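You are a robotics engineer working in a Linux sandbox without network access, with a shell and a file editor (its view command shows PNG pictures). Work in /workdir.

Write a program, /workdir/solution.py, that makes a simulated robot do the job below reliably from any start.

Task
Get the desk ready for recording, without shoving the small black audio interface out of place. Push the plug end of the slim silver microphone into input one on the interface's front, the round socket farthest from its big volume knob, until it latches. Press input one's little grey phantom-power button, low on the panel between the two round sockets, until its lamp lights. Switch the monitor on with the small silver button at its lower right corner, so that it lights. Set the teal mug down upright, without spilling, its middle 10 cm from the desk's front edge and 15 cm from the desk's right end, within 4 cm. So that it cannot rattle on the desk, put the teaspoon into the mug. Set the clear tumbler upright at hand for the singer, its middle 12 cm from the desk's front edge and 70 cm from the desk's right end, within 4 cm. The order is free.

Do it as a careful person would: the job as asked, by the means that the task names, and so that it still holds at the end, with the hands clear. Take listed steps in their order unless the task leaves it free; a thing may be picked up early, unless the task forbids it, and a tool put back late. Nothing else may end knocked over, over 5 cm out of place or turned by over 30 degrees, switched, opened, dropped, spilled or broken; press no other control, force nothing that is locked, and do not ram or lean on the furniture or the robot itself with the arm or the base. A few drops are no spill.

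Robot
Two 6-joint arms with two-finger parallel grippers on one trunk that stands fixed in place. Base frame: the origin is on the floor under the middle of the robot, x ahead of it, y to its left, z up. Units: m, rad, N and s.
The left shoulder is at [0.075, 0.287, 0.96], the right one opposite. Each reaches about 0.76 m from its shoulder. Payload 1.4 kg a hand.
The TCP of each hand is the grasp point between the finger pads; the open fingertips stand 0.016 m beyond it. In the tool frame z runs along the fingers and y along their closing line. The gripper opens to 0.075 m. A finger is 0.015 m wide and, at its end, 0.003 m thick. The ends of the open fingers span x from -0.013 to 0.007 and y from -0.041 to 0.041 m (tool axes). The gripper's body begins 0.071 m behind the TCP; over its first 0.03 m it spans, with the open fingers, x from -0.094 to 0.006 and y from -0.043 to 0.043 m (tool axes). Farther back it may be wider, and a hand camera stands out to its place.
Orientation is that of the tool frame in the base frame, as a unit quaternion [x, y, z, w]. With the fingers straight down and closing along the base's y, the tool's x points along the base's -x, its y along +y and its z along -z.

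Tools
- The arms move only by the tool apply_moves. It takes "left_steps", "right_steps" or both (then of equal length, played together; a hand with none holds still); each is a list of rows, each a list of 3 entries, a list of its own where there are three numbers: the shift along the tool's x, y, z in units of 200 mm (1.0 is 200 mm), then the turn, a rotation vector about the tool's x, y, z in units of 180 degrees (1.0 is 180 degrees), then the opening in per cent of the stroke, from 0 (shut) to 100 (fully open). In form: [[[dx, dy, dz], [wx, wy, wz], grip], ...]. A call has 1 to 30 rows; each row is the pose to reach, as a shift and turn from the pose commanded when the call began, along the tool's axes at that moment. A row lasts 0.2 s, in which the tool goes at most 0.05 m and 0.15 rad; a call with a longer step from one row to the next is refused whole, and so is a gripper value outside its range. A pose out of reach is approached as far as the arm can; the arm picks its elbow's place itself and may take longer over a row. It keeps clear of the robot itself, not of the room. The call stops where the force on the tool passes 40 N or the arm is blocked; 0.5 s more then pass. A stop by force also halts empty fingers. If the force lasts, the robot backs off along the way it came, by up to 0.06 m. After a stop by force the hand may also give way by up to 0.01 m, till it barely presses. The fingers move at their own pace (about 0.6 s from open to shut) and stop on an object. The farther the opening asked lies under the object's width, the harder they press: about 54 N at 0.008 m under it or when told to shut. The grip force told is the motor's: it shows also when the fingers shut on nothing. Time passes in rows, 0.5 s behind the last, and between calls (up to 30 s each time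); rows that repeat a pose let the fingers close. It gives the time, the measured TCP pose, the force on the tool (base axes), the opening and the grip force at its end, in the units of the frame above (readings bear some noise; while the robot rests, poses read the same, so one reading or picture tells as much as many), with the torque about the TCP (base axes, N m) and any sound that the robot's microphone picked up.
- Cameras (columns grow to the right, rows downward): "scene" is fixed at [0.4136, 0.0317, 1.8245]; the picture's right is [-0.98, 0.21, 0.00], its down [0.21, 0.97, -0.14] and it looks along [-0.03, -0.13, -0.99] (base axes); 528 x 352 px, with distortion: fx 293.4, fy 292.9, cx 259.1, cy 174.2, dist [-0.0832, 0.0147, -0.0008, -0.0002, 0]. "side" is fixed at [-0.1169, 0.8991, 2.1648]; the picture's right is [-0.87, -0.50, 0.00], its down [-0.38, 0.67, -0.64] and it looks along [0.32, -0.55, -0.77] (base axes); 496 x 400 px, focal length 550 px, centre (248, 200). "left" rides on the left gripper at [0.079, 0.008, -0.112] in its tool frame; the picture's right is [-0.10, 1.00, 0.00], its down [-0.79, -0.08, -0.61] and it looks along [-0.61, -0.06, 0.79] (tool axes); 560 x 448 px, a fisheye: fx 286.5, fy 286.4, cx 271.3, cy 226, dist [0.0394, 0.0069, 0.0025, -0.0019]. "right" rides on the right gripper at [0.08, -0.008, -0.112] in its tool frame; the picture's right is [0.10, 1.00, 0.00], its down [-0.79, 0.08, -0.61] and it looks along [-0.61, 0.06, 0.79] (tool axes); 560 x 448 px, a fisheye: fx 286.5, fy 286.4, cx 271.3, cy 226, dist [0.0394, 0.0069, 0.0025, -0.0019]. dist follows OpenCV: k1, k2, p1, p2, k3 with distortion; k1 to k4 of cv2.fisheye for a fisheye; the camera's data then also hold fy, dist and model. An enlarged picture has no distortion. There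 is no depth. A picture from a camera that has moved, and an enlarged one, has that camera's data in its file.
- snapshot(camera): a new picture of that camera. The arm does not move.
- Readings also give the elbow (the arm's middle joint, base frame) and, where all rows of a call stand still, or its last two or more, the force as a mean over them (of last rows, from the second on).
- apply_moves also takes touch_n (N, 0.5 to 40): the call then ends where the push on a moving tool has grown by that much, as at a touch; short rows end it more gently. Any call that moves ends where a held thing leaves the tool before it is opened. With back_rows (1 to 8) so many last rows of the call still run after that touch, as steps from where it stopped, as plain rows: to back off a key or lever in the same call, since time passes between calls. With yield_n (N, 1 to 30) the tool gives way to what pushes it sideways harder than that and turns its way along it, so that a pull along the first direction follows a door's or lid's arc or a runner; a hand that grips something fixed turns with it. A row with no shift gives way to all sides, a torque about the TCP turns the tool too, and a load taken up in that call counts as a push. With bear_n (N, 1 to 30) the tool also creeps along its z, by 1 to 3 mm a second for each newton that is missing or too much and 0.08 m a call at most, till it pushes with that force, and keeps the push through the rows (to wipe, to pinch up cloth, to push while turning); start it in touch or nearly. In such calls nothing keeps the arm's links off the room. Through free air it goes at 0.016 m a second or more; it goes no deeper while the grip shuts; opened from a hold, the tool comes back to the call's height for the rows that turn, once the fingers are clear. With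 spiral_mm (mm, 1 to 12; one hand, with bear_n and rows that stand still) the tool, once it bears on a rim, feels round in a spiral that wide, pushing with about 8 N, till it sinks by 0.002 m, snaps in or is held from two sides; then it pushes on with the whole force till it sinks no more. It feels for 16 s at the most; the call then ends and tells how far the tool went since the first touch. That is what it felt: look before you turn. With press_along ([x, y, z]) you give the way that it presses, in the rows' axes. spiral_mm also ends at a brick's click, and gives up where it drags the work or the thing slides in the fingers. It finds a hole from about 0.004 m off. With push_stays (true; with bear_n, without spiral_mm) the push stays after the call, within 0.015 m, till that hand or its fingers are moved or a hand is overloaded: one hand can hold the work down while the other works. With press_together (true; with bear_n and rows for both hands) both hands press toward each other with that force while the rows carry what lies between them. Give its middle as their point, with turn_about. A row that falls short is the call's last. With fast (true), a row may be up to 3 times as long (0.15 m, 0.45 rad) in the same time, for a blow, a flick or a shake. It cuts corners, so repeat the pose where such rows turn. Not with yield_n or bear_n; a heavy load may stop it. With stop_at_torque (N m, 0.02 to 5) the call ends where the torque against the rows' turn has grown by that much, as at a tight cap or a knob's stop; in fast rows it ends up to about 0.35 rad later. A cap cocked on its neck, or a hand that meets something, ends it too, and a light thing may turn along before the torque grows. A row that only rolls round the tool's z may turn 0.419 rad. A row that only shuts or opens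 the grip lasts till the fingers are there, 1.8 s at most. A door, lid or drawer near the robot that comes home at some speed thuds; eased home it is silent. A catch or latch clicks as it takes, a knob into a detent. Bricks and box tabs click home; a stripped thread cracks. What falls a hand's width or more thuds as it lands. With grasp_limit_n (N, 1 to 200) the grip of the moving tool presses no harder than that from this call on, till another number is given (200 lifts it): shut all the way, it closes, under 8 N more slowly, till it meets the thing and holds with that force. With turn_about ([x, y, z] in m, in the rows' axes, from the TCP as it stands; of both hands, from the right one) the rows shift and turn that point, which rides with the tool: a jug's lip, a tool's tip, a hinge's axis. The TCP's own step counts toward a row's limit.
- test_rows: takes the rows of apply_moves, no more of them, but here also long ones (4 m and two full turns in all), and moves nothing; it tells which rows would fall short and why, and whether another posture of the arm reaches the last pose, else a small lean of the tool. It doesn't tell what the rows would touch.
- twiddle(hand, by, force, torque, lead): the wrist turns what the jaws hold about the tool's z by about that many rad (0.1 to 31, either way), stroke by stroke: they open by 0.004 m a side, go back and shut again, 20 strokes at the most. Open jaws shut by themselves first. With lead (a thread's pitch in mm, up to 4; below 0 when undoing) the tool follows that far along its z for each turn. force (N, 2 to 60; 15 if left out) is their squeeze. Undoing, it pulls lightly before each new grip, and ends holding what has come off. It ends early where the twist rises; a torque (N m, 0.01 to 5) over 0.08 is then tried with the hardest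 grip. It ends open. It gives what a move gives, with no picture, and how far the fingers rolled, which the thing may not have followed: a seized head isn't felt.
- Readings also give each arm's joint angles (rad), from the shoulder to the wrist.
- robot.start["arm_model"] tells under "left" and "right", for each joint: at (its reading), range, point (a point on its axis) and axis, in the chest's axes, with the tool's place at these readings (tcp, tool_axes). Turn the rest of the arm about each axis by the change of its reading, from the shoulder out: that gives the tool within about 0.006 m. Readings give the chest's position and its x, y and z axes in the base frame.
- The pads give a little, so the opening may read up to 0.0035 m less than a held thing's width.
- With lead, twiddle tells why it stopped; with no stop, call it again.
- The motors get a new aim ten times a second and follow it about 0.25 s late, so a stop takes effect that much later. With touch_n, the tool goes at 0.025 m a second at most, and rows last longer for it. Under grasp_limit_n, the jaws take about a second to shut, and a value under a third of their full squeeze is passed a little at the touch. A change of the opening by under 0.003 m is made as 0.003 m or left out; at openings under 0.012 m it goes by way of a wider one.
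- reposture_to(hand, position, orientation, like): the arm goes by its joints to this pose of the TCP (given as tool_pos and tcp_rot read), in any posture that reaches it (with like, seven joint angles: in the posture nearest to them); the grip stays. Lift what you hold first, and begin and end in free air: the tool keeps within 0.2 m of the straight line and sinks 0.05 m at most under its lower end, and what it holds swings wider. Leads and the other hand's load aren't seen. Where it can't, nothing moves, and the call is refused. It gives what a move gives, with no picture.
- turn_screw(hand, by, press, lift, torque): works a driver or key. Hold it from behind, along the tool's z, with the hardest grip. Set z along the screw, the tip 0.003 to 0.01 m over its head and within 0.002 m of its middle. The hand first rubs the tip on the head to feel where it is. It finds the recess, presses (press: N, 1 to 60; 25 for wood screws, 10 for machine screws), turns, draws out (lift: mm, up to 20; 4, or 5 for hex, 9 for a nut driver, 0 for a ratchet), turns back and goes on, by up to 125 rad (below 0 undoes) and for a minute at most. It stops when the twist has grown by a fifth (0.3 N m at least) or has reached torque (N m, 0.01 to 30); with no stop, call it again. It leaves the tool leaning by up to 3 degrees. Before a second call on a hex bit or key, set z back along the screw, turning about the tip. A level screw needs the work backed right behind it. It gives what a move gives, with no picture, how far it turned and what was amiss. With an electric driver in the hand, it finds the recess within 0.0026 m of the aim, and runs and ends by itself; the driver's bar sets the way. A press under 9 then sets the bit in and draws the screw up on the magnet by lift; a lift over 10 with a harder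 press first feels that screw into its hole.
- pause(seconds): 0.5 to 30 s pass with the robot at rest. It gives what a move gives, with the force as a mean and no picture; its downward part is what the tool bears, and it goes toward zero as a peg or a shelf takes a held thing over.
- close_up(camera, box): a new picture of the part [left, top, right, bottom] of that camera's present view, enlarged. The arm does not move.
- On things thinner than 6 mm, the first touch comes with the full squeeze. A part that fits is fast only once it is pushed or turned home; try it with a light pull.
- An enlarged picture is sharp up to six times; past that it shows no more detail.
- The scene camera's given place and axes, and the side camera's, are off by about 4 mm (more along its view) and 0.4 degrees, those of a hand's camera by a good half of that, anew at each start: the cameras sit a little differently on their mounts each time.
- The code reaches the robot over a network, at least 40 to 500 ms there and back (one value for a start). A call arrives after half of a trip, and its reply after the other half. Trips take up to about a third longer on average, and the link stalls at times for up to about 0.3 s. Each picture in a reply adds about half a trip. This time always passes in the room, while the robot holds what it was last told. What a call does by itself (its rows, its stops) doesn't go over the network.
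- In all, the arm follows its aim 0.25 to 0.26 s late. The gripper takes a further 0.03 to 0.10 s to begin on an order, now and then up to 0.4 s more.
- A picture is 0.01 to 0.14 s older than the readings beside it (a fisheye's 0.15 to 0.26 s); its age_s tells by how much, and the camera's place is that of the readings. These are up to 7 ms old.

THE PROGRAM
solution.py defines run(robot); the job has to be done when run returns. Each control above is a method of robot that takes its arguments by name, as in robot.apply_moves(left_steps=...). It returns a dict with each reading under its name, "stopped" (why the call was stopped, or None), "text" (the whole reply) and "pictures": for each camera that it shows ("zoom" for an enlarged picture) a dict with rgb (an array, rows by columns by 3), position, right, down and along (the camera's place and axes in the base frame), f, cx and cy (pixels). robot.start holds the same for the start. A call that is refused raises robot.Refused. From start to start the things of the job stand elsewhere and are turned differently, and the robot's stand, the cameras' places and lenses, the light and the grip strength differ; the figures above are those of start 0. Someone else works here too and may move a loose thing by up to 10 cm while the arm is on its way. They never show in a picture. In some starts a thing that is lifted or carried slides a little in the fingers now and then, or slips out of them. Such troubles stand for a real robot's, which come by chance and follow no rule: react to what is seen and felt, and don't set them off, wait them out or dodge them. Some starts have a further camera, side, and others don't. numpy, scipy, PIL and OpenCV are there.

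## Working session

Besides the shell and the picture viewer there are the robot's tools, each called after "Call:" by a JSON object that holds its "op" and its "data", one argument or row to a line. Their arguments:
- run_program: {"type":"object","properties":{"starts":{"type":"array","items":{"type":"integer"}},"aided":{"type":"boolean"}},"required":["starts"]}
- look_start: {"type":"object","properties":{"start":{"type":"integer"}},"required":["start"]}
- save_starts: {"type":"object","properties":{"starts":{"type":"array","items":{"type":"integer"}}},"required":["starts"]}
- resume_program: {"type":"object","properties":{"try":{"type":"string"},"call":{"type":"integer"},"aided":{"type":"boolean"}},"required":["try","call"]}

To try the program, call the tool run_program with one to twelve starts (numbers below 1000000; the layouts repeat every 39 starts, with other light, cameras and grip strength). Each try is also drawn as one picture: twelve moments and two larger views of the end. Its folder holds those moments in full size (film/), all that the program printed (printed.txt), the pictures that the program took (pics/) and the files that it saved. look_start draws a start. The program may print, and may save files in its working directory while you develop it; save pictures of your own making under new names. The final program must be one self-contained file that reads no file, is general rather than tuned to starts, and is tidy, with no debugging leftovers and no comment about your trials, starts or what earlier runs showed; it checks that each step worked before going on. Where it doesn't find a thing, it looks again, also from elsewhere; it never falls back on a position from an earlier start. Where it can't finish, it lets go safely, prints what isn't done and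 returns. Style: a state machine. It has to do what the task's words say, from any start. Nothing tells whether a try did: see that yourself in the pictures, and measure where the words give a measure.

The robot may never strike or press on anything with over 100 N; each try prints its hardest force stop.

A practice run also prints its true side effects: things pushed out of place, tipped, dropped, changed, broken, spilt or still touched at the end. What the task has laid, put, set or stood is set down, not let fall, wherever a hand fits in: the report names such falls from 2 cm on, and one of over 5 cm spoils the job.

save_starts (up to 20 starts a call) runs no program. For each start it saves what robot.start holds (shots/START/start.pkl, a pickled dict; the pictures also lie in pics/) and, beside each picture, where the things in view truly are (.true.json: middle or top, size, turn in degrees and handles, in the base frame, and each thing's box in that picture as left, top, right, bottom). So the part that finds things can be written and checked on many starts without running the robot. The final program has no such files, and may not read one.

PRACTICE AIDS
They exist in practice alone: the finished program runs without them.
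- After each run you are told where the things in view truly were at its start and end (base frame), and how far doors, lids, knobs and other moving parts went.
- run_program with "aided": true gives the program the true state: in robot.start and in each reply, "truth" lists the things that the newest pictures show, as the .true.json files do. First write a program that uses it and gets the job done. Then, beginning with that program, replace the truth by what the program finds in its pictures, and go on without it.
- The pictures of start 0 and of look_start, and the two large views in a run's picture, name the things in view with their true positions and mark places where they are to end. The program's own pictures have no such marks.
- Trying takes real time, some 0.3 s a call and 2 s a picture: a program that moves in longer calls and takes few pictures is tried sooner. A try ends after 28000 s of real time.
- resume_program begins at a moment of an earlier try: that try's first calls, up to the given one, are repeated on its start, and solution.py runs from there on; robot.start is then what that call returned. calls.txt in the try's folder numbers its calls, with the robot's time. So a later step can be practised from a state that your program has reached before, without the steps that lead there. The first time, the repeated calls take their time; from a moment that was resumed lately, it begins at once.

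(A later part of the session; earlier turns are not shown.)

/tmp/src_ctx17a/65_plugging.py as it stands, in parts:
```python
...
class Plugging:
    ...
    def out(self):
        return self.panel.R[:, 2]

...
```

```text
truly, parts that move: input one gain knob turns from 0 (shut) to 270 (open) degrees: 0 at the start, 0 to 0 on the way, 0 at the end; input two gain knob turns from 0 (shut) to 270 (open) degrees: 0 at the start, 0 to 1.4 on the way, 1.4 at the end; monitor mix knob turns from 0 (shut) to 270 (open) degrees: 135 at the start, 134.6 to 135 on the way, 134.6 at the end; main volume knob turns from 0 (shut) to 270 (open) degrees: 45 at the start, 45 to 45 on the way, 45 at the end; headphone volume knob turns from 0 (shut) to 270 (open) degrees: 0 at the start, 0 to 0 on the way, 0 at the end; monitor power button slides from 0 (shut) to 2 (open) mm: -0 at the start, -0 to -0 on the way, -0 at the end; right speaker power switch turns from -11 (shut) to 11 (open) degrees: -11 at the start, -11 to -11 on the way, -11 at the end; enter key slides from 0 (shut) to 2 (open) mm: -0 at the start, -0 to -0 on the way, -0 at the end

start 27: the program ran to its end; ended at 146 s after 99 calls; force stops 0; side effects: none; picture: runs/078_start27/film.png
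truly, at the start (base frame, m): audio interface middle [0.555, -0.057, 0.761], turned -84.0 degrees; mug middle [0.419, -0.328, 0.775], turned -145.0 degrees; desk front top [0.385, 0.25, 0.728], turned -90.0 degrees; teaspoon middle [0.314, -0.057, 0.735], turned 164.0 degrees; tumbler middle [0.458, 0.39, 0.774], turned -168.0 degrees; condenser microphone middle [0.332, 0.2, 0.738], turned -90.0 degrees; headphone volume knob middle [0.497, -0.158, 0.783], turned to 0.0 degrees (shut 0.0, open 270.0); main volume knob middle [0.492, -0.129, 0.776], turned to 45.0 degrees (shut 0.0, open 270.0); monitor mix knob middle [0.487, -0.059, 0.78], turned to 135.0 degrees (shut 0.0, open 270.0); input two gain knob middle [0.484, -0.04, 0.781], turned to 0.0 degrees (shut 0.0, open 270.0); headphone plug middle [0.502, -0.158, 0.755], turned -84.0 degrees; memory card middle [0.546, 0.182, 0.729], turned -78.0 degrees; enter key middle [0.584, 0.24, 0.736], slid to -0.0 (shut 0.0, open 0.002); keypad point key middle [0.584, 0.258, 0.736], slid to -0.0 (shut 0.0, open 0.002); keypad zero key middle [0.583, 0.284, 0.736], slid to -0.0 (shut 0.0, open 0.002); keypad equals key middle [0.603, 0.241, 0.738], slid to -0.0 (shut 0.0, open 0.002)
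truly, at the end (base frame, m): audio interface middle [0.543, -0.055, 0.763], turned -80.0 degrees; mug middle [0.419, -0.328, 0.775], turned -145.0 degrees; desk front top [0.385, 0.25, 0.728], turned -90.0 degrees; teaspoon middle [0.314, -0.057, 0.735], turned 164.0 degrees; tumbler middle [0.458, 0.39, 0.774], turned -168.0 degrees; wireless mouse middle [0.39, 0.67, 0.752], turned -90.0 degrees
truly, parts that move: headphone volume knob turns from 0 (shut) to 270 (open) degrees: 0 at the start, 0 to 0 on the way, 0 at the end; main volume knob turns from 0 (shut) to 270 (open) degrees: 45 at the start, 45 to 45 on the way, 45 at the end; monitor mix knob turns from 0 (shut) to 270 (open) degrees: 135 at the start, 135 to 135 on the way, 135 at the end; input two gain knob turns from 0 (shut) to 270 (open) degrees: 0 at the start, 0 to 0 on the way, 0 at the end; enter key slides from 0 (shut) to 2 (open) mm: -0 at the start, -0 to -0 on the way, -0 at the end; keypad point key slides from 0 (shut) to 2 (open) mm: -0 at the start, -0 to -0 on the way, -0 at the end; keypad zero key slides from 0 (shut) to 2 (open) mm: -0 at the start, -0 to -0 on the way, -0 at the end; keypad equals key slides from 0 (shut) to 2 (open) mm: -0 at the start, -0 to -0 on the way, -0 at the end
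Not done: the teaspoon is not in the mug; the mug is not in its place; phantom power is not switched on; the tumbler is not in its place; the monitor is not switched on.

start 26: the program ran to its end; ended at 521 s after 321 calls; force stops 0; side effects: interface is still touched; mic is still touched; picture: runs/078_start26/film.png
truly, at the start (base frame, m): audio interface middle [0.605, -0.107, 0.761], turned -84.0 degrees; mug middle [0.446, -0.376, 0.775], turned 169.0 degrees; desk front top [0.435, 0.2, 0.728], turned -90.0 degrees; teaspoon middle [0.361, -0.22, 0.735], turned -113.0 degrees; tumbler middle [0.55, 0.353, 0.774], turned 177.0 degrees; condenser microphone middle [0.382, 0.15, 0.738], turned -90.0 degrees; monitor mix knob middle [0.537, -0.109, 0.78], turned to 135.0 degrees (shut 0.0, open 270.0); input two gain knob middle [0.534, -0.09, 0.781], turned to 0.0 degrees (shut 0.0, open 270.0); input one gain knob middle [0.53, -0.047, 0.78], turned to 0.0 degrees (shut 0.0, open 270.0); main volume knob middle [0.542, -0.179, 0.776], turned to 45.0 degrees (shut 0.0, open 270.0); headphone volume knob middle [0.547, -0.208, 0.783], turned to 0.0 degrees (shut 0.0, open 270.0); headphone plug middle [0.552, -0.208, 0.755], turned -84.0 degrees; memory card middle [0.596, 0.132, 0.729], turned -78.0 degrees
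truly, at the end (base frame, m): audio interface middle [0.601, -0.107, 0.762], turned -85.0 degrees; input one phantom power button middle [0.529, -0.048, 0.745], slid to -0.0 (shut 0.0, open 0.002); mug middle [0.446, -0.376, 0.775], turned 169.0 degrees; desk front top [0.435, 0.2, 0.728], turned -90.0 degrees; teaspoon middle [0.361, -0.22, 0.735], turned -113.0 degrees; tumbler middle [0.55, 0.353, 0.774], turned 177.0 degrees; condenser microphone middle [0.45, -0.033, 0.754], turned -85.0 degrees; input two gain knob middle [0.528, -0.088, 0.768], turned to 0.0 degrees (shut 0.0, open 270.0); monitor mix knob middle [0.53, -0.107, 0.769], turned to 135.0 degrees (shut 0.0, open 270.0); input two release tab middle [0.527, -0.067, 0.773], turned to -0.0 degrees (shut 0.0, open 30.0); input two phantom power button middle [0.533, -0.09, 0.751], slid to -0.0 (shut 0.0, open 0.002); input one release tab middle [0.523, -0.024, 0.768], turned to -0.0 degrees (shut 0.0, open 30.0); input one gain knob middle [0.524, -0.046, 0.763], turned to 0.0 degrees (shut 0.0, open 270.0); main volume knob middle [0.536, -0.178, 0.772], turned to 45.0 degrees (shut 0.0, open 270.0); headphone volume knob middle [0.539, -0.206, 0.783], turned to 0.0 degrees (shut 0.0, open 270.0); headphone plug middle [0.549, -0.208, 0.756], turned -84.0 degrees
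truly, parts that move: monitor mix knob turns from 0 (shut) to 270 (open) degrees: 135 at the start, 135 to 135 on the way, 135 at the end; input two gain knob turns from 0 (shut) to 270 (open) degrees: 0 at the start, 0 to 0 on the way, 0 at the end; input one gain knob turns from 0 (shut) to 270 (open) degrees: 0 at the start, 0 to 0 on the way, 0 at the end; main volume knob turns from 0 (shut) to 270 (open) degrees: 45 at the start, 45 to 45 on the way, 45 at the end; headphone volume knob turns from 0 (shut) to 270 (open) degrees: 0 at the start, 0 to 0 on the way, 0 at the end; right speaker power switch turns from -11 (shut) to 11 (open) degrees: -11 at the start, -11 to -11 on the way, -11 at the end; enter key slides from 0 (shut) to 2 (open) mm: -0 at the start, -0 to -0 on the way, -0 at the end; keypad equals key slides from 0 (shut) to 2 (open) mm: -0 at the start, -0 to -0 on the way, -0 at the end

start 28: the program ran to its end; ended at 279 s after 195 calls; force stops 0; side effects: mic is still touched; interface is still touched; picture: runs/078_start28/film.png
truly, at the start (base frame, m): audio interface middle [0.609, -0.061, 0.761], turned -79.0 degrees; mug middle [0.511, -0.31, 0.775], turned -53.0 degrees; desk front top [0.435, 0.25, 0.728], turned -90.0 degrees; teaspoon middle [0.351, -0.207, 0.735], turned -66.0 degrees; tumbler middle [0.545, 0.291, 0.774], turned 93.0 degrees; condenser microphone middle [0.382, 0.2, 0.738], turned -90.0 degrees; input one gain knob middle [0.528, -0.008, 0.779], turned to 0.0 degrees (shut 0.0, open 270.0); monitor mix knob middle [0.541, -0.069, 0.779], turned to 135.0 degrees (shut 0.0, open 270.0); main volume knob middle [0.553, -0.139, 0.776], turned to 45.0 degrees (shut 0.0, open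 270.0); headphone volume knob middle [0.56, -0.167, 0.783], turned to 0.0 degrees (shut 0.0, open 270.0); headphone plug middle [0.565, -0.167, 0.755], turned -79.0 degrees; memory card middle [0.596, 0.182, 0.729], turned -78.0 degrees; enter key middle [0.634, 0.24, 0.736], slid to -0.0 (shut 0.0, open 0.002)
truly, at the end (base frame, m): audio interface middle [0.617, -0.079, 0.753], turned -77.0 degrees; input one phantom power button middle [0.538, -0.029, 0.743], slid to -0.0 (shut 0.0, open 0.002); mug middle [0.511, -0.31, 0.775], turned -53.0 degrees; desk front top [0.435, 0.25, 0.728], turned -90.0 degrees; teaspoon middle [0.351, -0.207, 0.735], turned -66.0 degrees; tumbler middle [0.545, 0.291, 0.774], turned 93.0 degrees; condenser microphone middle [0.439, -0.016, 0.78], turned -80.0 degrees; main volume knob middle [0.562, -0.159, 0.757], turned to 45.0 degrees (shut 0.0, open 270.0); monitor mix knob middle [0.547, -0.09, 0.761], turned to 135.0 degrees (shut 0.0, open 270.0); input two gain knob middle [0.543, -0.071, 0.762], turned to 0.0 degrees (shut 0.0, open 270.0); input two phantom power button middle [0.547, -0.071, 0.744], slid to -0.0 (shut 0.0, open 0.002); headphone plug middle [0.575, -0.178, 0.743], turned -85.0 degrees; input one release tab middle [0.53, -0.008, 0.768], turned to -0.0 degrees (shut 0.0, open 30.0); headphone volume knob middle [0.568, -0.187, 0.764], turned to 0.0 degrees (shut 0.0, open 270.0); input one gain knob middle [0.533, -0.029, 0.761], turned to 0.0 degrees (shut 0.0, open 270.0); input two release tab middle [0.539, -0.05, 0.769], turned to -0.0 degrees (shut 0.0, open 30.0)
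truly, parts that move: input one gain knob turns from 0 (shut) to 270 (open) degrees: 0 at the start, 0 to 0 on the way, 0 at the end; monitor mix knob turns from 0 (shut) to 270 (open) degrees: 135 at the start, 135 to 135 on the way, 135 at the end; main volume knob turns from 0 (shut) to 270 (open) degrees: 45 at the start, 45 to 45 on the way, 45 at the end; headphone volume knob turns from 0 (shut) to 270 (open) degrees: 0 at the start, 0 to 0 on the way, 0 at the end; enter key slides from 0 (shut) to 2 (open) mm: -0 at the start, -0 to -0 on the way, -0 at the end; monitor power button slides from 0 (shut) to 2 (open) mm: -0 at the start, -0 to -0 on the way, -0 at the end; right speaker power switch turns from -11 (shut) to 11 (open) degrees: -11 at the start, -11 to -11 on the way, -11 at the end; metronome weight slides from 0 (shut) to 70 (open) mm: 35 at the start, 35 to 35 on the way, 35 at the end

start 36: the program ran to its end; ended at 79 s after 52 calls; force stops 0; side effects: mic is still touched; mix knob is still touched; picture: runs/078_start36/film.png
truly, at the start (base frame, m): audio interface middle [0.559, -0.061, 0.761], turned -79.0 degrees; mug middle [0.463, -0.336, 0.775], turned 85.0 degrees; desk front top [0.385, 0.25, 0.728], turned -90.0 degrees; teaspoon middle [0.4, -0.167, 0.735], turned 102.0 degrees; tumbler middle [0.538, 0.131, 0.774], turned -130.0 degrees; condenser microphone middle [0.332, 0.2, 0.738], turned -90.0 degrees; monitor mix knob middle [0.491, -0.069, 0.779], turned to 135.0 degrees (shut 0.0, open 270.0); headphone volume knob middle [0.51, -0.167, 0.783], turned to 0.0 degrees (shut 0.0, open 270.0); main volume knob middle [0.503, -0.139, 0.776], turned to 45.0 degrees (shut 0.0, open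 270.0); input two gain knob middle [0.487, -0.051, 0.78], turned to 0.0 degrees (shut 0.0, open 270.0); input one gain knob middle [0.478, -0.008, 0.779], turned to 0.0 degrees (shut 0.0, open 270.0); headphone plug middle [0.515, -0.167, 0.755], turned -79.0 degrees; memory card middle [0.546, 0.182, 0.729], turned -78.0 degrees; enter key middle [0.584, 0.24, 0.736], slid to -0.0 (shut 0.0, open 0.002); keypad point key middle [0.584, 0.258, 0.736], slid to -0.0 (shut 0.0, open 0.002); keypad equals key middle [0.603, 0.241, 0.738], slid to -0.0 (shut 0.0, open 0.002)
truly, at the end (base frame, m): audio interface middle [0.558, -0.078, 0.752], turned -77.0 degrees; input one phantom power button middle [0.479, -0.028, 0.742], slid to -0.0 (shut 0.0, open 0.002); mug middle [0.463, -0.336, 0.775], turned 85.0 degrees; desk front top [0.385, 0.25, 0.728], turned -90.0 degrees; teaspoon middle [0.4, -0.167, 0.735], turned 102.0 degrees; tumbler middle [0.538, 0.131, 0.774], turned -130.0 degrees; condenser microphone middle [0.39, -0.011, 0.753], turned -79.0 degrees; monitor mix knob middle [0.489, -0.089, 0.76], turned to 29.7 degrees (shut 0.0, open 270.0); input two gain knob middle [0.484, -0.071, 0.76], turned to 0.9 degrees (shut 0.0, open 270.0); input two phantom power button middle [0.489, -0.07, 0.743], slid to -0.0 (shut 0.0, open 0.002); input two release tab middle [0.48, -0.05, 0.768], turned to -0.0 degrees (shut 0.0, open 30.0); input one release tab middle [0.47, -0.008, 0.767], turned to -0.0 degrees (shut 0.0, open 30.0); input one gain knob middle [0.474, -0.029, 0.759], turned to 0.0 degrees (shut 0.0, open 270.0); main volume knob middle [0.503, -0.159, 0.756], turned to 45.0 degrees (shut 0.0, open 270.0); headphone plug middle [0.516, -0.177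, 0.742], turned -80.0 degrees; headphone volume knob middle [0.51, -0.186, 0.764], turned to 0.0 degrees (shut 0.0, open 270.0)
truly, parts that move: monitor mix knob turns from 0 (shut) to 270 (open) degrees: 135 at the start, 29.7 to 135 on the way, 29.7 at the end; headphone volume knob turns from 0 (shut) to 270 (open) degrees: 0 at the start, 0 to 0 on the way, 0 at the end; main volume knob turns from 0 (shut) to 270 (open) degrees: 45 at the start, 45 to 45 on the way, 45 at the end; input two gain knob turns from 0 (shut) to 270 (open) degrees: 0 at the start, 0 to 0.9 on the way, 0.9 at the end; input one gain knob turns from 0 (shut) to 270 (open) degrees: 0 at the start, 0 to 0 on the way, 0 at the end; enter key slides from 0 (shut) to 2 (open) mm: -0 at the start, -0 to -0 on the way, -0 at the end; keypad point key slides from 0 (shut) to 2 (open) mm: -0 at the start, -0 to -0 on the way, -0 at the end; keypad equals key slides from 0 (shut) to 2 (open) mm: -0 at the start, -0 to -0 on the way, -0 at the end

start 24: the program ran to its end; ended at 522 s after 333 calls; force stops 0; side effects: interface is still touched; mic is still touched; picture: runs/078_start24/film.png
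truly, at the start (base frame, m): audio interface middle [0.605, -0.057, 0.761], turned -84.0 degrees; mug middle [0.519, -0.296, 0.775], turned -95.0 degrees; desk front top [0.435, 0.25, 0.728], turned -90.0 degrees; teaspoon middle [0.372, -0.25, 0.735], turned 138.0 degrees; tumbler middle [0.453, 0.324, 0.774], turned -111.0 degrees; condenser microphone middle [0.382, 0.2, 0.738], turned -90.0 degrees; headphone volume knob middle [0.547, -0.158, 0.783], turned to 0.0 degrees (shut 0.0, open 270.0); main volume knob middle [0.542, -0.129, 0.776], turned to 45.0 degrees (shut 0.0, open 270.0); monitor mix knob middle [0.537, -0.059, 0.78], turned to 135.0 degrees (shut 0.0, open 270.0); input two gain knob middle [0.534, -0.04, 0.781], turned to 0.0 degrees (shut 0.0, open 270.0); headphone plug middle [0.552, -0.158, 0.755], turned -84.0 degrees; memory card middle [0.596, 0.182, 0.729], turned -78.0 degrees; enter key middle [0.634, 0.24, 0.736], slid to -0.0 (shut 0.0, open 0.002)
truly, at the end (base frame, m): audio interface middle [0.603, -0.057, 0.762], turned -85.0 degrees; input one phantom power button middle [0.532, 0.003, 0.745], slid to -0.0 (shut 0.0, open 0.002); mug middle [0.519, -0.296, 0.775], turned -95.0 degrees; desk front top [0.435, 0.25, 0.728], turned -90.0 degrees; teaspoon middle [0.372, -0.25, 0.735], turned 138.0 degrees; tumbler middle [0.453, 0.324, 0.774], turned -111.0 degrees; condenser microphone middle [0.445, 0.018, 0.754], turned -85.0 degrees; monitor mix knob middle [0.532, -0.057, 0.769], turned to 135.0 degrees (shut 0.0, open 270.0); input one release tab middle [0.526, 0.026, 0.768], turned to -0.0 degrees (shut 0.0, open 30.0); input one gain knob middle [0.527, 0.004, 0.762], turned to 0.0 degrees (shut 0.0, open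 270.0); main volume knob middle [0.537, -0.128, 0.771], turned to 45.0 degrees (shut 0.0, open 270.0); input two gain knob middle [0.53, -0.038, 0.767], turned to 0.0 degrees (shut 0.0, open 270.0); input two phantom power button middle [0.535, -0.04, 0.75], slid to -0.0 (shut 0.0, open 0.002); input two release tab middle [0.529, -0.017, 0.773], turned to -0.0 degrees (shut 0.0, open 30.0); headphone volume knob middle [0.54, -0.156, 0.781], turned to 0.0 degrees (shut 0.0, open 270.0); headphone plug middle [0.549, -0.158, 0.755], turned -85.0 degrees
truly, parts that move: headphone volume knob turns from 0 (shut) to 270 (open) degrees: 0 at the start, 0 to 0 on the way, 0 at the end; main volume knob turns from 0 (shut) to 270 (open) degrees: 45 at the start, 45 to 45 on the way, 45 at the end; monitor mix knob turns from 0 (shut) to 270 (open) degrees: 135 at the start, 135 to 135 on the way, 135 at the end; input two gain knob turns from 0 (shut) to 270 (open) degrees: 0 at the start, 0 to 0 on the way, 0 at the end; enter key slides from 0 (shut) to 2 (open) mm: -0 at the start, -0 to -0 on the way, -0 at the end; monitor power button slides from 0 (shut) to 2 (open) mm: -0 at the start, -0 to -0 on the way, -0 at the end; right speaker power switch turns from -11 (shut) to 11 (open) degrees: -11 at the start, -11 to -11 on the way, -11 at the end; metronome weight slides from 0 (shut) to 70 (open) mm: 35 at the start, 35 to 35 on the way, 35 at the end
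```

```bash
cd /workdir; for s in 0 6 10 11 13 16 18 27 26 28 36 24; do echo "$s: $(grep -h ' hold\|RESULT' runs/078_start$s/notes.txt | cut -c1-120 | sed 's/^#[0-9]* //' | tr '\n' ' ')"; done; grep -h "==\|SETB\| mic " runs/078_start10/notes.txt | cut -c1-70 | sed 's/^#[0-9]* //' | tr '\n' ';'
```

```text
0: t56 hold ('A', 75, -20, -0.05, 0.12, 13, 35) [-12.1  6.6  1.8] <box [0.55, -0.054, 0.762] y-84.0 t90> t527 RESULT A ok pushes 35 entries 17 t 448 [ 3. -2. 0.] 
6: t52 hold ('B', 110, -20, -0.05, 0, 13, 35) [ 5.7 7.1 11.3] <box [0.6, -0.054, 0.762] y-84.0 t90> t274 RESULT B COL pushes 17 entries 6 t 199 [ 1.  0. -11.] 
10: t363 hold ('A', 75, -20, -0.05, 0.12, 13, 35) [-6.9 7.7 3.8] <box [0.5, -0.004, 0.762] y-84.0 t90> 
11: t49 hold ('B', 110, -20, -0.05, 0, 13, 35) [-8.5 7.1 16. ] <box [0.65, -0.054, 0.762] y-84.0 t90> t187 RESULT B COL pushes 14 entries 1 t 116 [ 9. 2. -9.] 
13: t58 hold ('A', 75, -20, -0.05, 0.12, 13, 35) [-9.3 6.6 7.4] <box [0.55, -0.054, 0.762] y-84.0 t90> t523 RESULT A ok pushes 30 entries 17 t 442 [ 5. -10. -1.] 
16: 
18: t51 hold ('A', 75, -20, -0.05, 0.12, 13, 35) [-7.6 8.2 4. ] <box [0.6, -0.004, 0.762] y-84.0 t90> t436 RESULT A COL pushes 34 entries 13 t 365 [ 11. -3. -11.] 
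27: t48 hold ('B', 110, -20, -0.05, 0, 13, 35) [11.6 1.5 5.2] <box [0.555, -0.057, 0.759] y-84.0 t83> 
26: t57 hold ('A', 75, -20, -0.05, 0.12, 13, 35) [-12.6  8.2  3. ] <box [0.6, -0.104, 0.762] y-84.0 t90> t520 RESULT A ok pushes 33 entries 14 t 440 [ 1. -3. 0.] 
28: t49 hold ('B', 110, -20, -0.05, 0, 13, 35) [-0.5 6.  4.2] <box [0.604, -0.06, 0.762] y-79.0 t90> t279 RESULT B COL pushes 21 entries 6 t 208 [ 12. -20. -9.] 
36: t48 hold ('A', 75, -20, -0.05, 0.12, 13, 35) [-35.3 -0.8 -15.7] <box [0.556, -0.063, 0.762] y-80.0 t90> t79 RESULT A COL pushes 0 entries 0 t 10 [ 2. -13. -11.] 
24: t58 hold ('B', 110, -20, -0.05, 0, 13, 35) [5.3 7.4 2.6] <box [0.6, -0.054, 0.762] y-84.0 t90> t522 RESULT B ok pushes 32 entries 18 t 441 [ 3. -3. 0.] 
t0 == prepare;t22 == look;t22 == choose;t22 == plug_in;t22 == fetch_microphone;t22 == fetch_microphone;t22 == fetch_microphone;t78 SETBACK the tumbler has slipped in the hand;t78 == recover;t78 == look;t86 == choose;t86 == plug_in;t86 == fetch_microphone;t118 == look;t125 == choose;t125 == plug_in;t125 == fetch_microphone;t134 mic [ 3.7 0.7 -5. ] [-179.7  -8.5  -3.2];t161 == look;t169 == choose;t169 == plug_in;t169 == fetch_microphone;t178 mic [ 3.  0.8 -2.2] [-179.9  -1.  -5.1];t203 == look;t212 == choose;t212 == plug_in;t212 == fetch_microphone;t221 mic [ 1.6 0.6 -2.9] [-179.9  -1.6  -3.5];t246 == look;t254 == choose;t254 == plug_in;t254 == fetch_microphone;t264 mic [ 0.6 0.1 -3.8] [180.  -0.2  3.6];t288 == look;t297 == choose;t297 == plug_in;t297 == fetch_microphone;t306 mic [-1.123 -0.24 -0.543] [62.3 -1.6 0.4];t331 == look;t339 == choose;t339 == plug_in;t369 mic [0.3 0.5 3.6] [31.2 -2.2 1.5];t369 SETBACK the microphone has rolled;t369 == recover;t369 == look_past_hand;t379 == choose;t379 == finish;
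```

```bash
cd /workdir; ls runs/078_start0/film runs/078_start0/pics | grep png | head -30 | tr '\n' ' '; python3 - <<'E'
import pickle
for r in ('078_start0','078_start13','078_start26','078_start18','078_start36','078_start24','074_start445','074_start453'):
    L=pickle.load(open(f'/workdir/runs/{r}/log.pkl','rb')); out=[]; held=False; last=-99; import numpy as np
    from scipy.spatial.transform import Rotation as R
    for n,k,q in L:
        if 'right_steps' in k: held='bear_on_lid' in q.get('by',[])
        if held and 'right_tool_pos' in q and (q['time']-last>50 or 'right_steps' in k):
            last=q['time']; tip=np.array(q['right_tool_pos'])+R.from_quat(q['right_tcp_rot']).apply([0,0,0.016])
            out.append('%d:(%.0f,%.0f,%.0f)'%(q['time'],*tip*1e3))
    print(r,' '.join(out),np.round(q.get('right_wrist_force',[0])))
E
```

```text
00_0s.png 01_22s.png 02_51s.png 03_84s.png 04_107s.png 05_135s.png 06_172s.png 07_217s.png 08_268s.png 09_349s.png 10_430s.png 11_527s.png 000_left.png 000_right.png 000_scene.png 000_side.png 008_zoom.png 016_zoom.png 019_zoom.png 020_zoom.png 021_zoom.png 022_zoom.png 023_zoom.png 024_zoom.png 025_zoom.png 027_zoom.png 046_zoom.png 049_zoom.png 055_zoom.png 058_zoom.png 078_start0 52:(511,-46,787) 55:(495,-41,780) 106:(493,-40,780) 157:(492,-39,780) 208:(491,-39,780) 259:(490,-38,780) 310:(477,-47,764) 361:(476,-47,764) 412:(477,-47,764) 462:(477,-47,764) 513:(477,-47,764) [0]
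078_start13 54:(508,-48,792) 57:(495,-44,785) 109:(491,-41,785) 160:(490,-40,785) 212:(489,-39,785) 262:(488,-39,785) 314:(488,-39,785) 365:(487,-39,784) 415:(487,-39,784) 465:(479,-49,772) 516:(479,-49,772) [0]
078_start26 54:(567,-95,788) 57:(549,-87,781) 109:(546,-84,780) 159:(545,-83,780) 211:(544,-83,780) 263:(544,-82,780) 315:(543,-82,780) 365:(542,-81,780) 416:(542,-81,780) 467:(542,-81,780) 518:(542,-81,780) [0]
078_start18 47:(554,5,787) 50:(544,11,782) 102:(542,13,782) 152:(541,14,782) 203:(540,15,782) 254:(523,8,765) 304:(523,8,763) 356:(522,8,762) 408:(522,8,762) [0]
078_start36 45:(509,-58,791) 48:(471,-61,762) [0]
078_start24 54:(571,-77,787) 57:(567,-72,781) 107:(563,-69,780) 158:(561,-67,780) 209:(560,-67,779) 259:(560,-66,779) 311:(559,-66,779) 362:(559,-66,779) 413:(559,-65,779) 463:(558,-65,779) 515:(558,-65,779) [0]
074_start445 152:(530,-91,788) 155:(525,-87,781) 206:(522,-85,781) 257:(521,-83,781) [0]
074_start453 198:(578,-46,785) 201:(571,-41,778) 251:(571,-39,778) 303:(572,-37,777) [0]
```

```bash
cd /workdir && cat > /tmp/t87.py <<'E'
import pickle,sys,numpy as np,cv2
from scipy.spatial.transform import Rotation as R
runs=sys.argv[1:]; W,H=760,130
im=np.full((H*((len(runs)+1)//2),2*W,3),255,np.uint8)
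for j,r in enumerate(runs):
    L=pickle.load(open(f'/workdir/runs/{r}/log.pkl','rb')); held=False; rows=[]; z=0.76
    for n,k,q in L:
        if 'right_steps' in k:
            if held and 'bear_on_lid' not in q.get('by',[]) and len(rows)>20: break
            held='bear_on_lid' in q.get('by',[]); rows=[]
        for t in q.get('truth',[]):
            if t['name']=='audio interface': z=t['centre'][2]
        if held and 'right_tool_pos' in q:
            tip=np.array(q['right_tool_pos'])+R.from_quat(q['right_tcp_rot']).apply([0,0,0.016]); by=q['by']
            rows.append((q['time'],*tip*1e3,('lean' in by or 'stroke' in by) and 'left_steps' in k,z))
            if z<0.756: break
    A=np.array(rows,float); t=A[:,0]-A[0,0]; ox,oy=(j%2)*W,(j//2)*H; sx=(W-20)/max(t[-1],100)
    for tt in t[A[:,4]>0]: cv2.line(im,(int(ox+tt*sx),oy),(int(ox+tt*sx),oy+H),(200,200,200),1)
    for c,col in ((1,(0,0,255)),(2,(0,160,0)),(3,(255,0,0))):
        v=np.clip((A[:,c]-A[3,c])*10,-62,62); cv2.polylines(im,[np.c_[ox+t*sx,oy+H/2-v].astype(np.int32)],False,col,1)
    cv2.putText(im,r+(' COL' if A[-1,5]<0.756 else '')+' %ds'%t[-1],(ox+5,oy+14),0,0.5,(0,0,0)); cv2.line(im,(ox,oy),(ox+W,oy),(0,0,0))
cv2.imwrite('/tmp/a.png',im)
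E
python3 /tmp/t87.py 074_start439 074_start443 074_start459 074_start448 078_start6 078_start11 078_start28 078_start24 078_start26 $(ls -d runs/066* | head -5 | sed 's/runs\///')
```

```text
(no output)
```

View /tmp/a.png

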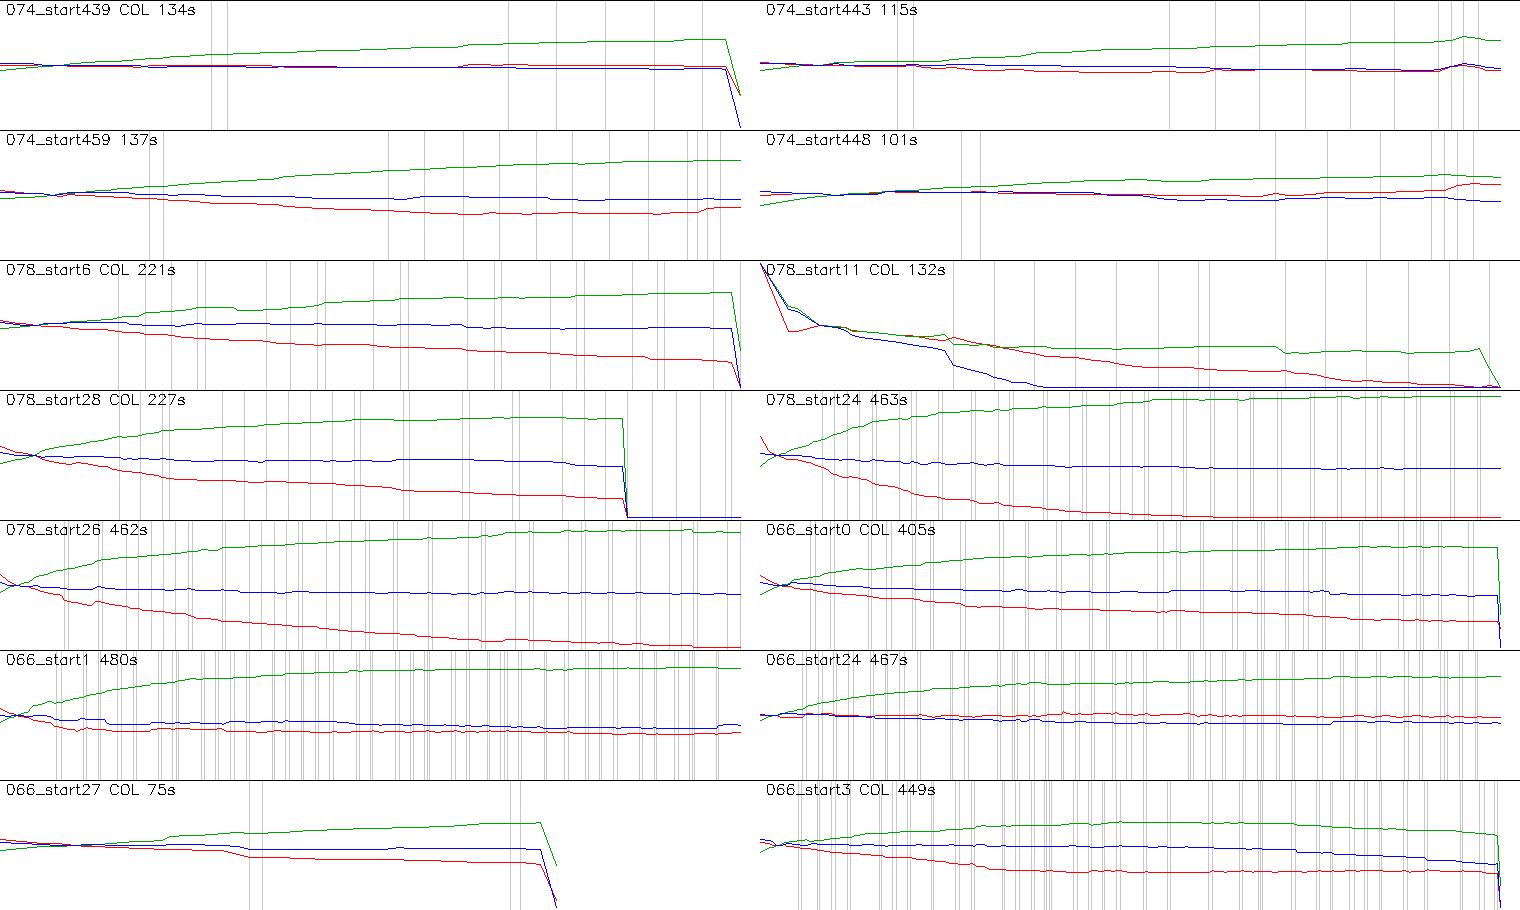

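```bash
cd /workdir && grep -n "ENTERED" src/*.py && grep -n "MOST_TRIES\|MOST_SETBACKS" src/*.py && cat src/65_plugging.py
```

```text
src/65_plugging.py:8:RIM, ENTERED, SEATED = -0.0025, -0.0045, -0.0122                   # gaps of the plug's end on its way home
src/65_plugging.py:191:            if self.measure(20, 0.1, 0.08) < ENTERED:
src/65_plugging.py:215:            if "snap" in self.rig.heard or not SEATED < self.measure(20, 0.1, 0.08) < ENTERED:
src/80_job.py:5:MOST_TRIES = 8                                    # at any one part of the job
src/80_job.py:6:MOST_SETBACKS = 30
src/80_job.py:34:                state = self.recover if setbacks < MOST_SETBACKS else self.finish
src/80_job.py:60:        if things and self.tries[self.search] < MOST_TRIES:
src/80_job.py:116:            if self.tries[state] < MOST_TRIES:


# ---------------------------------------------------------------- the microphone and the interface

MIC_OPENING, CLOSE_OPENING = 0.045, 0.032
PLUG_GRIP = Pose([0.022, 0, 0.009], tool_turn(0, 35 * DEGREE))     # the tool's pose in the lying microphone's axes
BEST_ROLL, ROLL_PLAY = 0.2, 0.33                                   # of its slot; else the fingers hide the panel
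RIM, ENTERED, SEATED = -0.0025, -0.0045, -0.0122                   # gaps of the plug's end on its way home
AIMS = np.array([(-0.5, 0.1), (-0.5, 0.1), (-0.2, 0), (-0.8, 0), (-0.5, 0.5), (-0.5, -0.4)]) / 1000        # up, left
LID_FORCE = 13.0
MOST_SINK = 0.068                                                  # of the command under the hand on the lid


def bear_on_lid(arm, panel, force=LID_FORCE):
    """Press down, and a little to the left. Where the robot stops the arm, it presses anew and more lightly."""
    way, joints = -EZ - 0.05 * panel.R[:, 0], arm.joints
    sink = (arm.chain.forward(joints).p - arm.chain.forward(joints + arm.chain.give(joints, way, arm.pose(TIP))).p)[2]
    for share in (1.0, 0.78, 0.6):
        with suppress(Setback):
            note("bear", share * min(force, MOST_SINK / sink), bearing(arm.pose.R[:, 2]) / DEGREE)
            arm.lean(share * min(force, MOST_SINK / sink) * way, arm.pose(TIP))
            return
    raise Setback("the hand cannot bear on the interface's lid")


def steady_interface(rig, desk):
    """Press on the lid with the right hand, so that the interface cannot slide.

    The hand comes from as far to the side as the arm reaches, which leaves the other hand most room.
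    """
    arm, panel = rig.right, desk.panel()
    spot = panel([0.072, 0.0215, -0.035])
    turns = (tool_turn(*np.radians([yaw, 70 - 0.3 * yaw, 38])) for yaw in range(80, 35, -5))
    poses = (Pose(spot - R @ TIP, R) for R in turns)
    pose = next((pose for pose in poses if arm.reaches(pose.shifted([0.008, 0.008, 0.045]), pose)), None)
    if pose is None:
        raise NoWay("the interface is out of reach")
    arm.opening = 0.0
    arm.travel(pose.shifted(0.045 * EZ))
    arm.glide(pose.shifted(0.03 * EZ), speed=0.03, rest=2)
    arm.touch_down(0.056, 0.004)
    note("touch", (arm.pose(TIP) - spot) * 1e3)
    for force in (3, LID_FORCE):
        bear_on_lid(arm, panel, force)
    note("hold", (arm.pose(TIP) - spot) * 1e3, tr("box"))
    if arm.pose(TIP)[2] < spot[2] - 0.025:
        raise Setback("the fingers are not on the interface's lid")


def can_grip_microphone(desk, arm, mic, tool):
    hand = mic @ tool
    return (desk.hand_room(hand, MIC_OPENING, (MIC,)) > 0.008
            and arm.reaches(*(hand.shifted(rise * EZ) for rise in (0, 0.03, 0.065))))


def ready_to_plug(desk, arm, mic):
    """Whether the arm can take the microphone from this pose straight to the socket."""
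    before = plug_pose(desk.panel(), 0.03)
    way = [mic.shifted(0.015 * EZ).toward(Pose(before.p, turn(EZ * bearing(before.R[:, 0]))), share)
           for share in np.linspace(0, 1, 10)]
    return (abs(wrap(bearing(mic.R[:, 0]) - bearing(before.R[:, 0]))) < 0.8
            and can_grip_microphone(desk, arm, mic, PLUG_GRIP) and arm.reaches(*(pose @ PLUG_GRIP for pose in way))
            and all(desk.room(MIC, pose) > 0.006 and desk.hand_room(pose @ PLUG_GRIP, 0.02, (MIC,)) > 0.006
                    for pose in way))


def plan_shifting(rig, desk):
    """An arm, a grip and a way that lay the microphone where it is ready to be plugged in; or None."""
    mic = desk.place(MIC)
    spots = [desk.corner @ Pose([x, y, MIC.level], np.eye(3))
             for x in np.arange(0.085, 0.15, 0.01) for y in np.arange(0.56, 0.72, 0.02)]
    spots = [spot for spot in sorted(spots, key=lambda spot: flat_distance(spot.p, mic.p))
             if desk.room(MIC, spot) > 0.015 and ready_to_plug(desk, rig.left, spot.shifted(-0.01 * EX))]
    for arm, pitch, along, yaw in product((rig.left, rig.right), (10, 0, 20, 32), (0.02, 0.035, 0.0), (0.0, np.pi)):
        tool = Pose([along, 0, 0.0105], tool_turn(yaw, pitch * DEGREE))
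        if can_grip_microphone(desk, arm, mic.shifted(-0.006 * EX), tool):
            for spot in spots:
                way = can_grip_microphone(desk, arm, spot, tool) and low_way(desk, arm, MIC, tool.inverse(), mic, spot)
                if way:
                    return arm, tool, spot, way
    return None


def leant(tool, lean):
    """A grip swung about the microphone's axis, and shallower, so that the lower finger clears the desk."""
    return rolled(lean) @ tool.shifted(0.008 * abs(lean) * EZ)


def reach_for_microphone(rig, desk, arm, tool):
    """Bring the open hand just over it. Gives its pose as seen from there; its roll is noted."""
    arm.opening = MIC_OPENING
    arm.travel((desk.places[MIC] @ tool).shifted(0.065 * EZ))
    seen = look_from_hand(rig, desk, arm, MIC)
    desk.mic_roll = roll_of(seen)
    note("mic", (seen.p - desk.places[MIC].p) * 1e3, np.degrees(turn_of(seen.R)))
    return seen


def pick_microphone(rig, arm, seen, tool):
    """Grip it and lift it a little. Gives the hand's pose at the grip, and the microphone's in the tool's axes."""
    arm.step_to((Pose(seen.p, turn(EZ * bearing(seen.R[:, 0]))) @ tool).shifted(0.025 * EZ))
    seen = look_at(rig, arm.side, MIC, seen, 0.012)
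    goal = Pose(seen.p, turn(EZ * bearing(seen.R[:, 0]))) @ tool
    arm.opening = CLOSE_OPENING
    for rise in (0.012, 0.0):
        arm.step_to(goal.shifted(rise * EZ))
    note("grip", goal.inverse()(arm.pose.p) * 1e3, np.degrees(turn_of(seen.R)))
    hand = arm.pose
    arm.grip(0.0, grasp_limit_n=200)
    arm.glide(arm.aim.shifted(0.022 * EZ), speed=0.05, rest=1)
    return hand, hand.inverse() @ seen


def shift_microphone(rig, desk, plan):
    """Lay it on the planned spot; the hand leans one way to take it and the other to lay it, to roll its slot up."""
    arm, tool, spot, way = plan
    seen = reach_for_microphone(rig, desk, arm, tool)
    lean = float(np.clip(wrap(desk.mic_roll - BEST_ROLL) / 2, -0.28, 0.28))
    hand, grip = pick_microphone(rig, arm, seen, leant(tool, lean))
    try:
        look_in_hand(rig, arm, MIC, grip)
        end = spot.shifted(desk.offset) @ leant(tool, -lean)
        arm.follow([*(pose.shifted(desk.offset) for pose in way), end.shifted(0.02 * EZ)], speed=0.08, rest=1)
        hand, desk.places[MIC], desk.mic_roll = end, spot, desk.mic_roll - 2 * lean
    finally:
        if arm.holds:
            lay_down(arm, hand, CLOSE_OPENING)


def slot_is_up(desk):
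    return abs(desk.mic_roll - BEST_ROLL) < ROLL_PLAY


def plug_pose(panel, gap, aside=(0.0, 0.0)):
    """The microphone's pose with its plug's end so far before socket one, and its slot toward the latch."""
    return panel @ Pose([-aside[1], aside[0], gap], np.c_[EY, -EX, EZ]) @ MIC.END.inverse()


class Plugging:
    """Guides the held microphone into socket one; both are seen in the same pictures."""

    def __init__(self, rig, arm, panel, grip):
        self.rig, self.arm, self.panel, self.grip = rig, arm, panel, grip

    @property
    def plug(self):
        return self.arm.pose @ self.grip @ MIC.END

    @property
    def out(self):
        return self.panel.R[:, 2]

    def hand(self, gap, aside=(0.0, 0.0)):
        return plug_pose(self.panel, gap, aside) @ self.grip.inverse()

    @property
    def gap(self):
        """Between the plug's end and the panel."""
        return self.panel.inverse()(self.plug.p)[2]

    def measure(self, reach=15, spread=0.07, play=0.03):
        """Look anew at the panel and the microphone. Gives the gap."""
        points = np.vstack([self.panel([[0.095, 0, 0], [-0.02, 0.02, 0]]), self.plug([0, 0, 0.11])])
        picture = self.rig.close_up(self.arm.side, points, reach / 1200)
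        self.panel = PANEL.find(picture, self.panel, reach, spread, play)
        pose, share = MIC.held(picture, self.arm.pose @ self.grip)
        if share < MIC.least_held_share:
            raise Setback("the microphone has slipped in the hand")
        self.grip = self.arm.pose.inverse() @ pose
        note("plug", self.panel.inverse()(self.plug.p) * 1e3, np.degrees(turn_of(plug_pose(self.panel, 0).R.T @ pose.R)).round(0), share, tr("box"))
        return self.gap

    def approach(self):
        self.arm.follow([self.hand(0.032, (0.006, 0.022))], speed=0.08, rest=2)
        self.measure(30, 0.15, 0.15)
        self.arm.step_to(self.hand(0.02))
        self.measure()
        self.arm.line_up(self.hand(0.004), -self.out, self.grip(MIC.END.p), 0.002)
        self.measure()

    def enter(self):
        """Run up to places around the socket's middle until the plug sinks in under a light push.

        Under a push the joints' play falsifies the hand's pose, so the goals stay, shifted only by the misses seen.
        """
        goals, drift = [self.hand(RIM - 0.0005, aside) for aside in AIMS], np.zeros(3)
        for goal, aside in 3 * list(zip(goals, AIMS)):
            self.arm.run_up(goal.shifted(-drift))
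            note("  aim", aside * 1e3, self.panel.inverse()(self.plug.p) * 1e3)
            self.arm.lean(-3 * self.out, self.plug.p)
            if self.measure(20, 0.1, 0.08) < ENTERED:
                return
            miss = self.arm.miss(self.hand(RIM, aside), self.grip(MIC.END.p), self.out)
            drift += miss * (0.5 if np.linalg.norm(miss) < 0.003 else 0.9)
            self.arm.draw_back(self.hand(0.004))
        raise Setback("the plug does not find the socket")

    def push(self, force):
        """Push along the socket's axis, turning the microphone into line about its plug's end."""
        if not self.rig.right.pressing:
            bear_on_lid(self.rig.right, self.panel)
        lined_up = Pose(self.plug.p, (plug_pose(self.panel, 0) @ MIC.END).R) @ (self.grip @ MIC.END).inverse()
        self.arm.lean(-force * self.out, self.plug.p, lined_up)

    def latch(self):
        """Push harder and harder till it snaps home, unless the interface gives way.

        A jolt that stops the arms only ends that push.
        """
        start = self.panel.p
        for force in (4, 5, 6, 7, 8, 9, 10, 12):
            with suppress(Setback):
                self.push(force)
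            note("push", force)
            if "snap" in self.rig.heard or not SEATED < self.measure(20, 0.1, 0.08) < ENTERED:
                break
            note("slid", (start - self.panel.p) @ self.out * 1e3)
            if (start - self.panel.p) @ self.out > 0.014:
                break
        self.arm.relax()
        if "snap" not in self.rig.heard:
            self.push(-3)
            home = self.measure() < SEATED
            self.arm.relax()
            if not home:
                raise Setback("the plug has not latched")

    def back_out(self):
        if self.arm.pressing:
            self.arm.relax()
        if self.gap < 0.01:
            self.arm.draw_back(self.arm.pose.shifted((0.025 - self.gap) * self.out), speed=0.03)


def plug_microphone(rig, desk):
    arm = rig.left
    seen = reach_for_microphone(rig, desk, arm, PLUG_GRIP)
    if not slot_is_up(desk):
        raise Setback("the microphone has rolled")
    hand, grip = pick_microphone(rig, arm, seen, PLUG_GRIP)
    plugging, rig.heard = Plugging(rig, arm, desk.panel(), grip), ""
    try:
        plugging.grip = look_in_hand(rig, arm, MIC, grip)
        plugging.approach()
        plugging.enter()
        plugging.latch()
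    except Setback:
        if "snap" not in rig.heard:
            if arm.holds:
                plugging.back_out()
                arm.follow([hand.shifted(0.02 * EZ)], speed=0.08, rest=1)
                lay_down(arm, hand, CLOSE_OPENING)
            raise
    desk.places[MIC] = plug_pose(desk.panel(), SEATED)
    arm.grip(CLOSE_OPENING)
    arm.glide(arm.aim.shifted(0.035 * EZ + 0.005 * plugging.out), speed=0.05, rest=1)
    note("pic", rig.close_up(arm.side, plugging.panel([0.03, 0, 0.02]), 0.07), tr("mic"), tr("box"))
```

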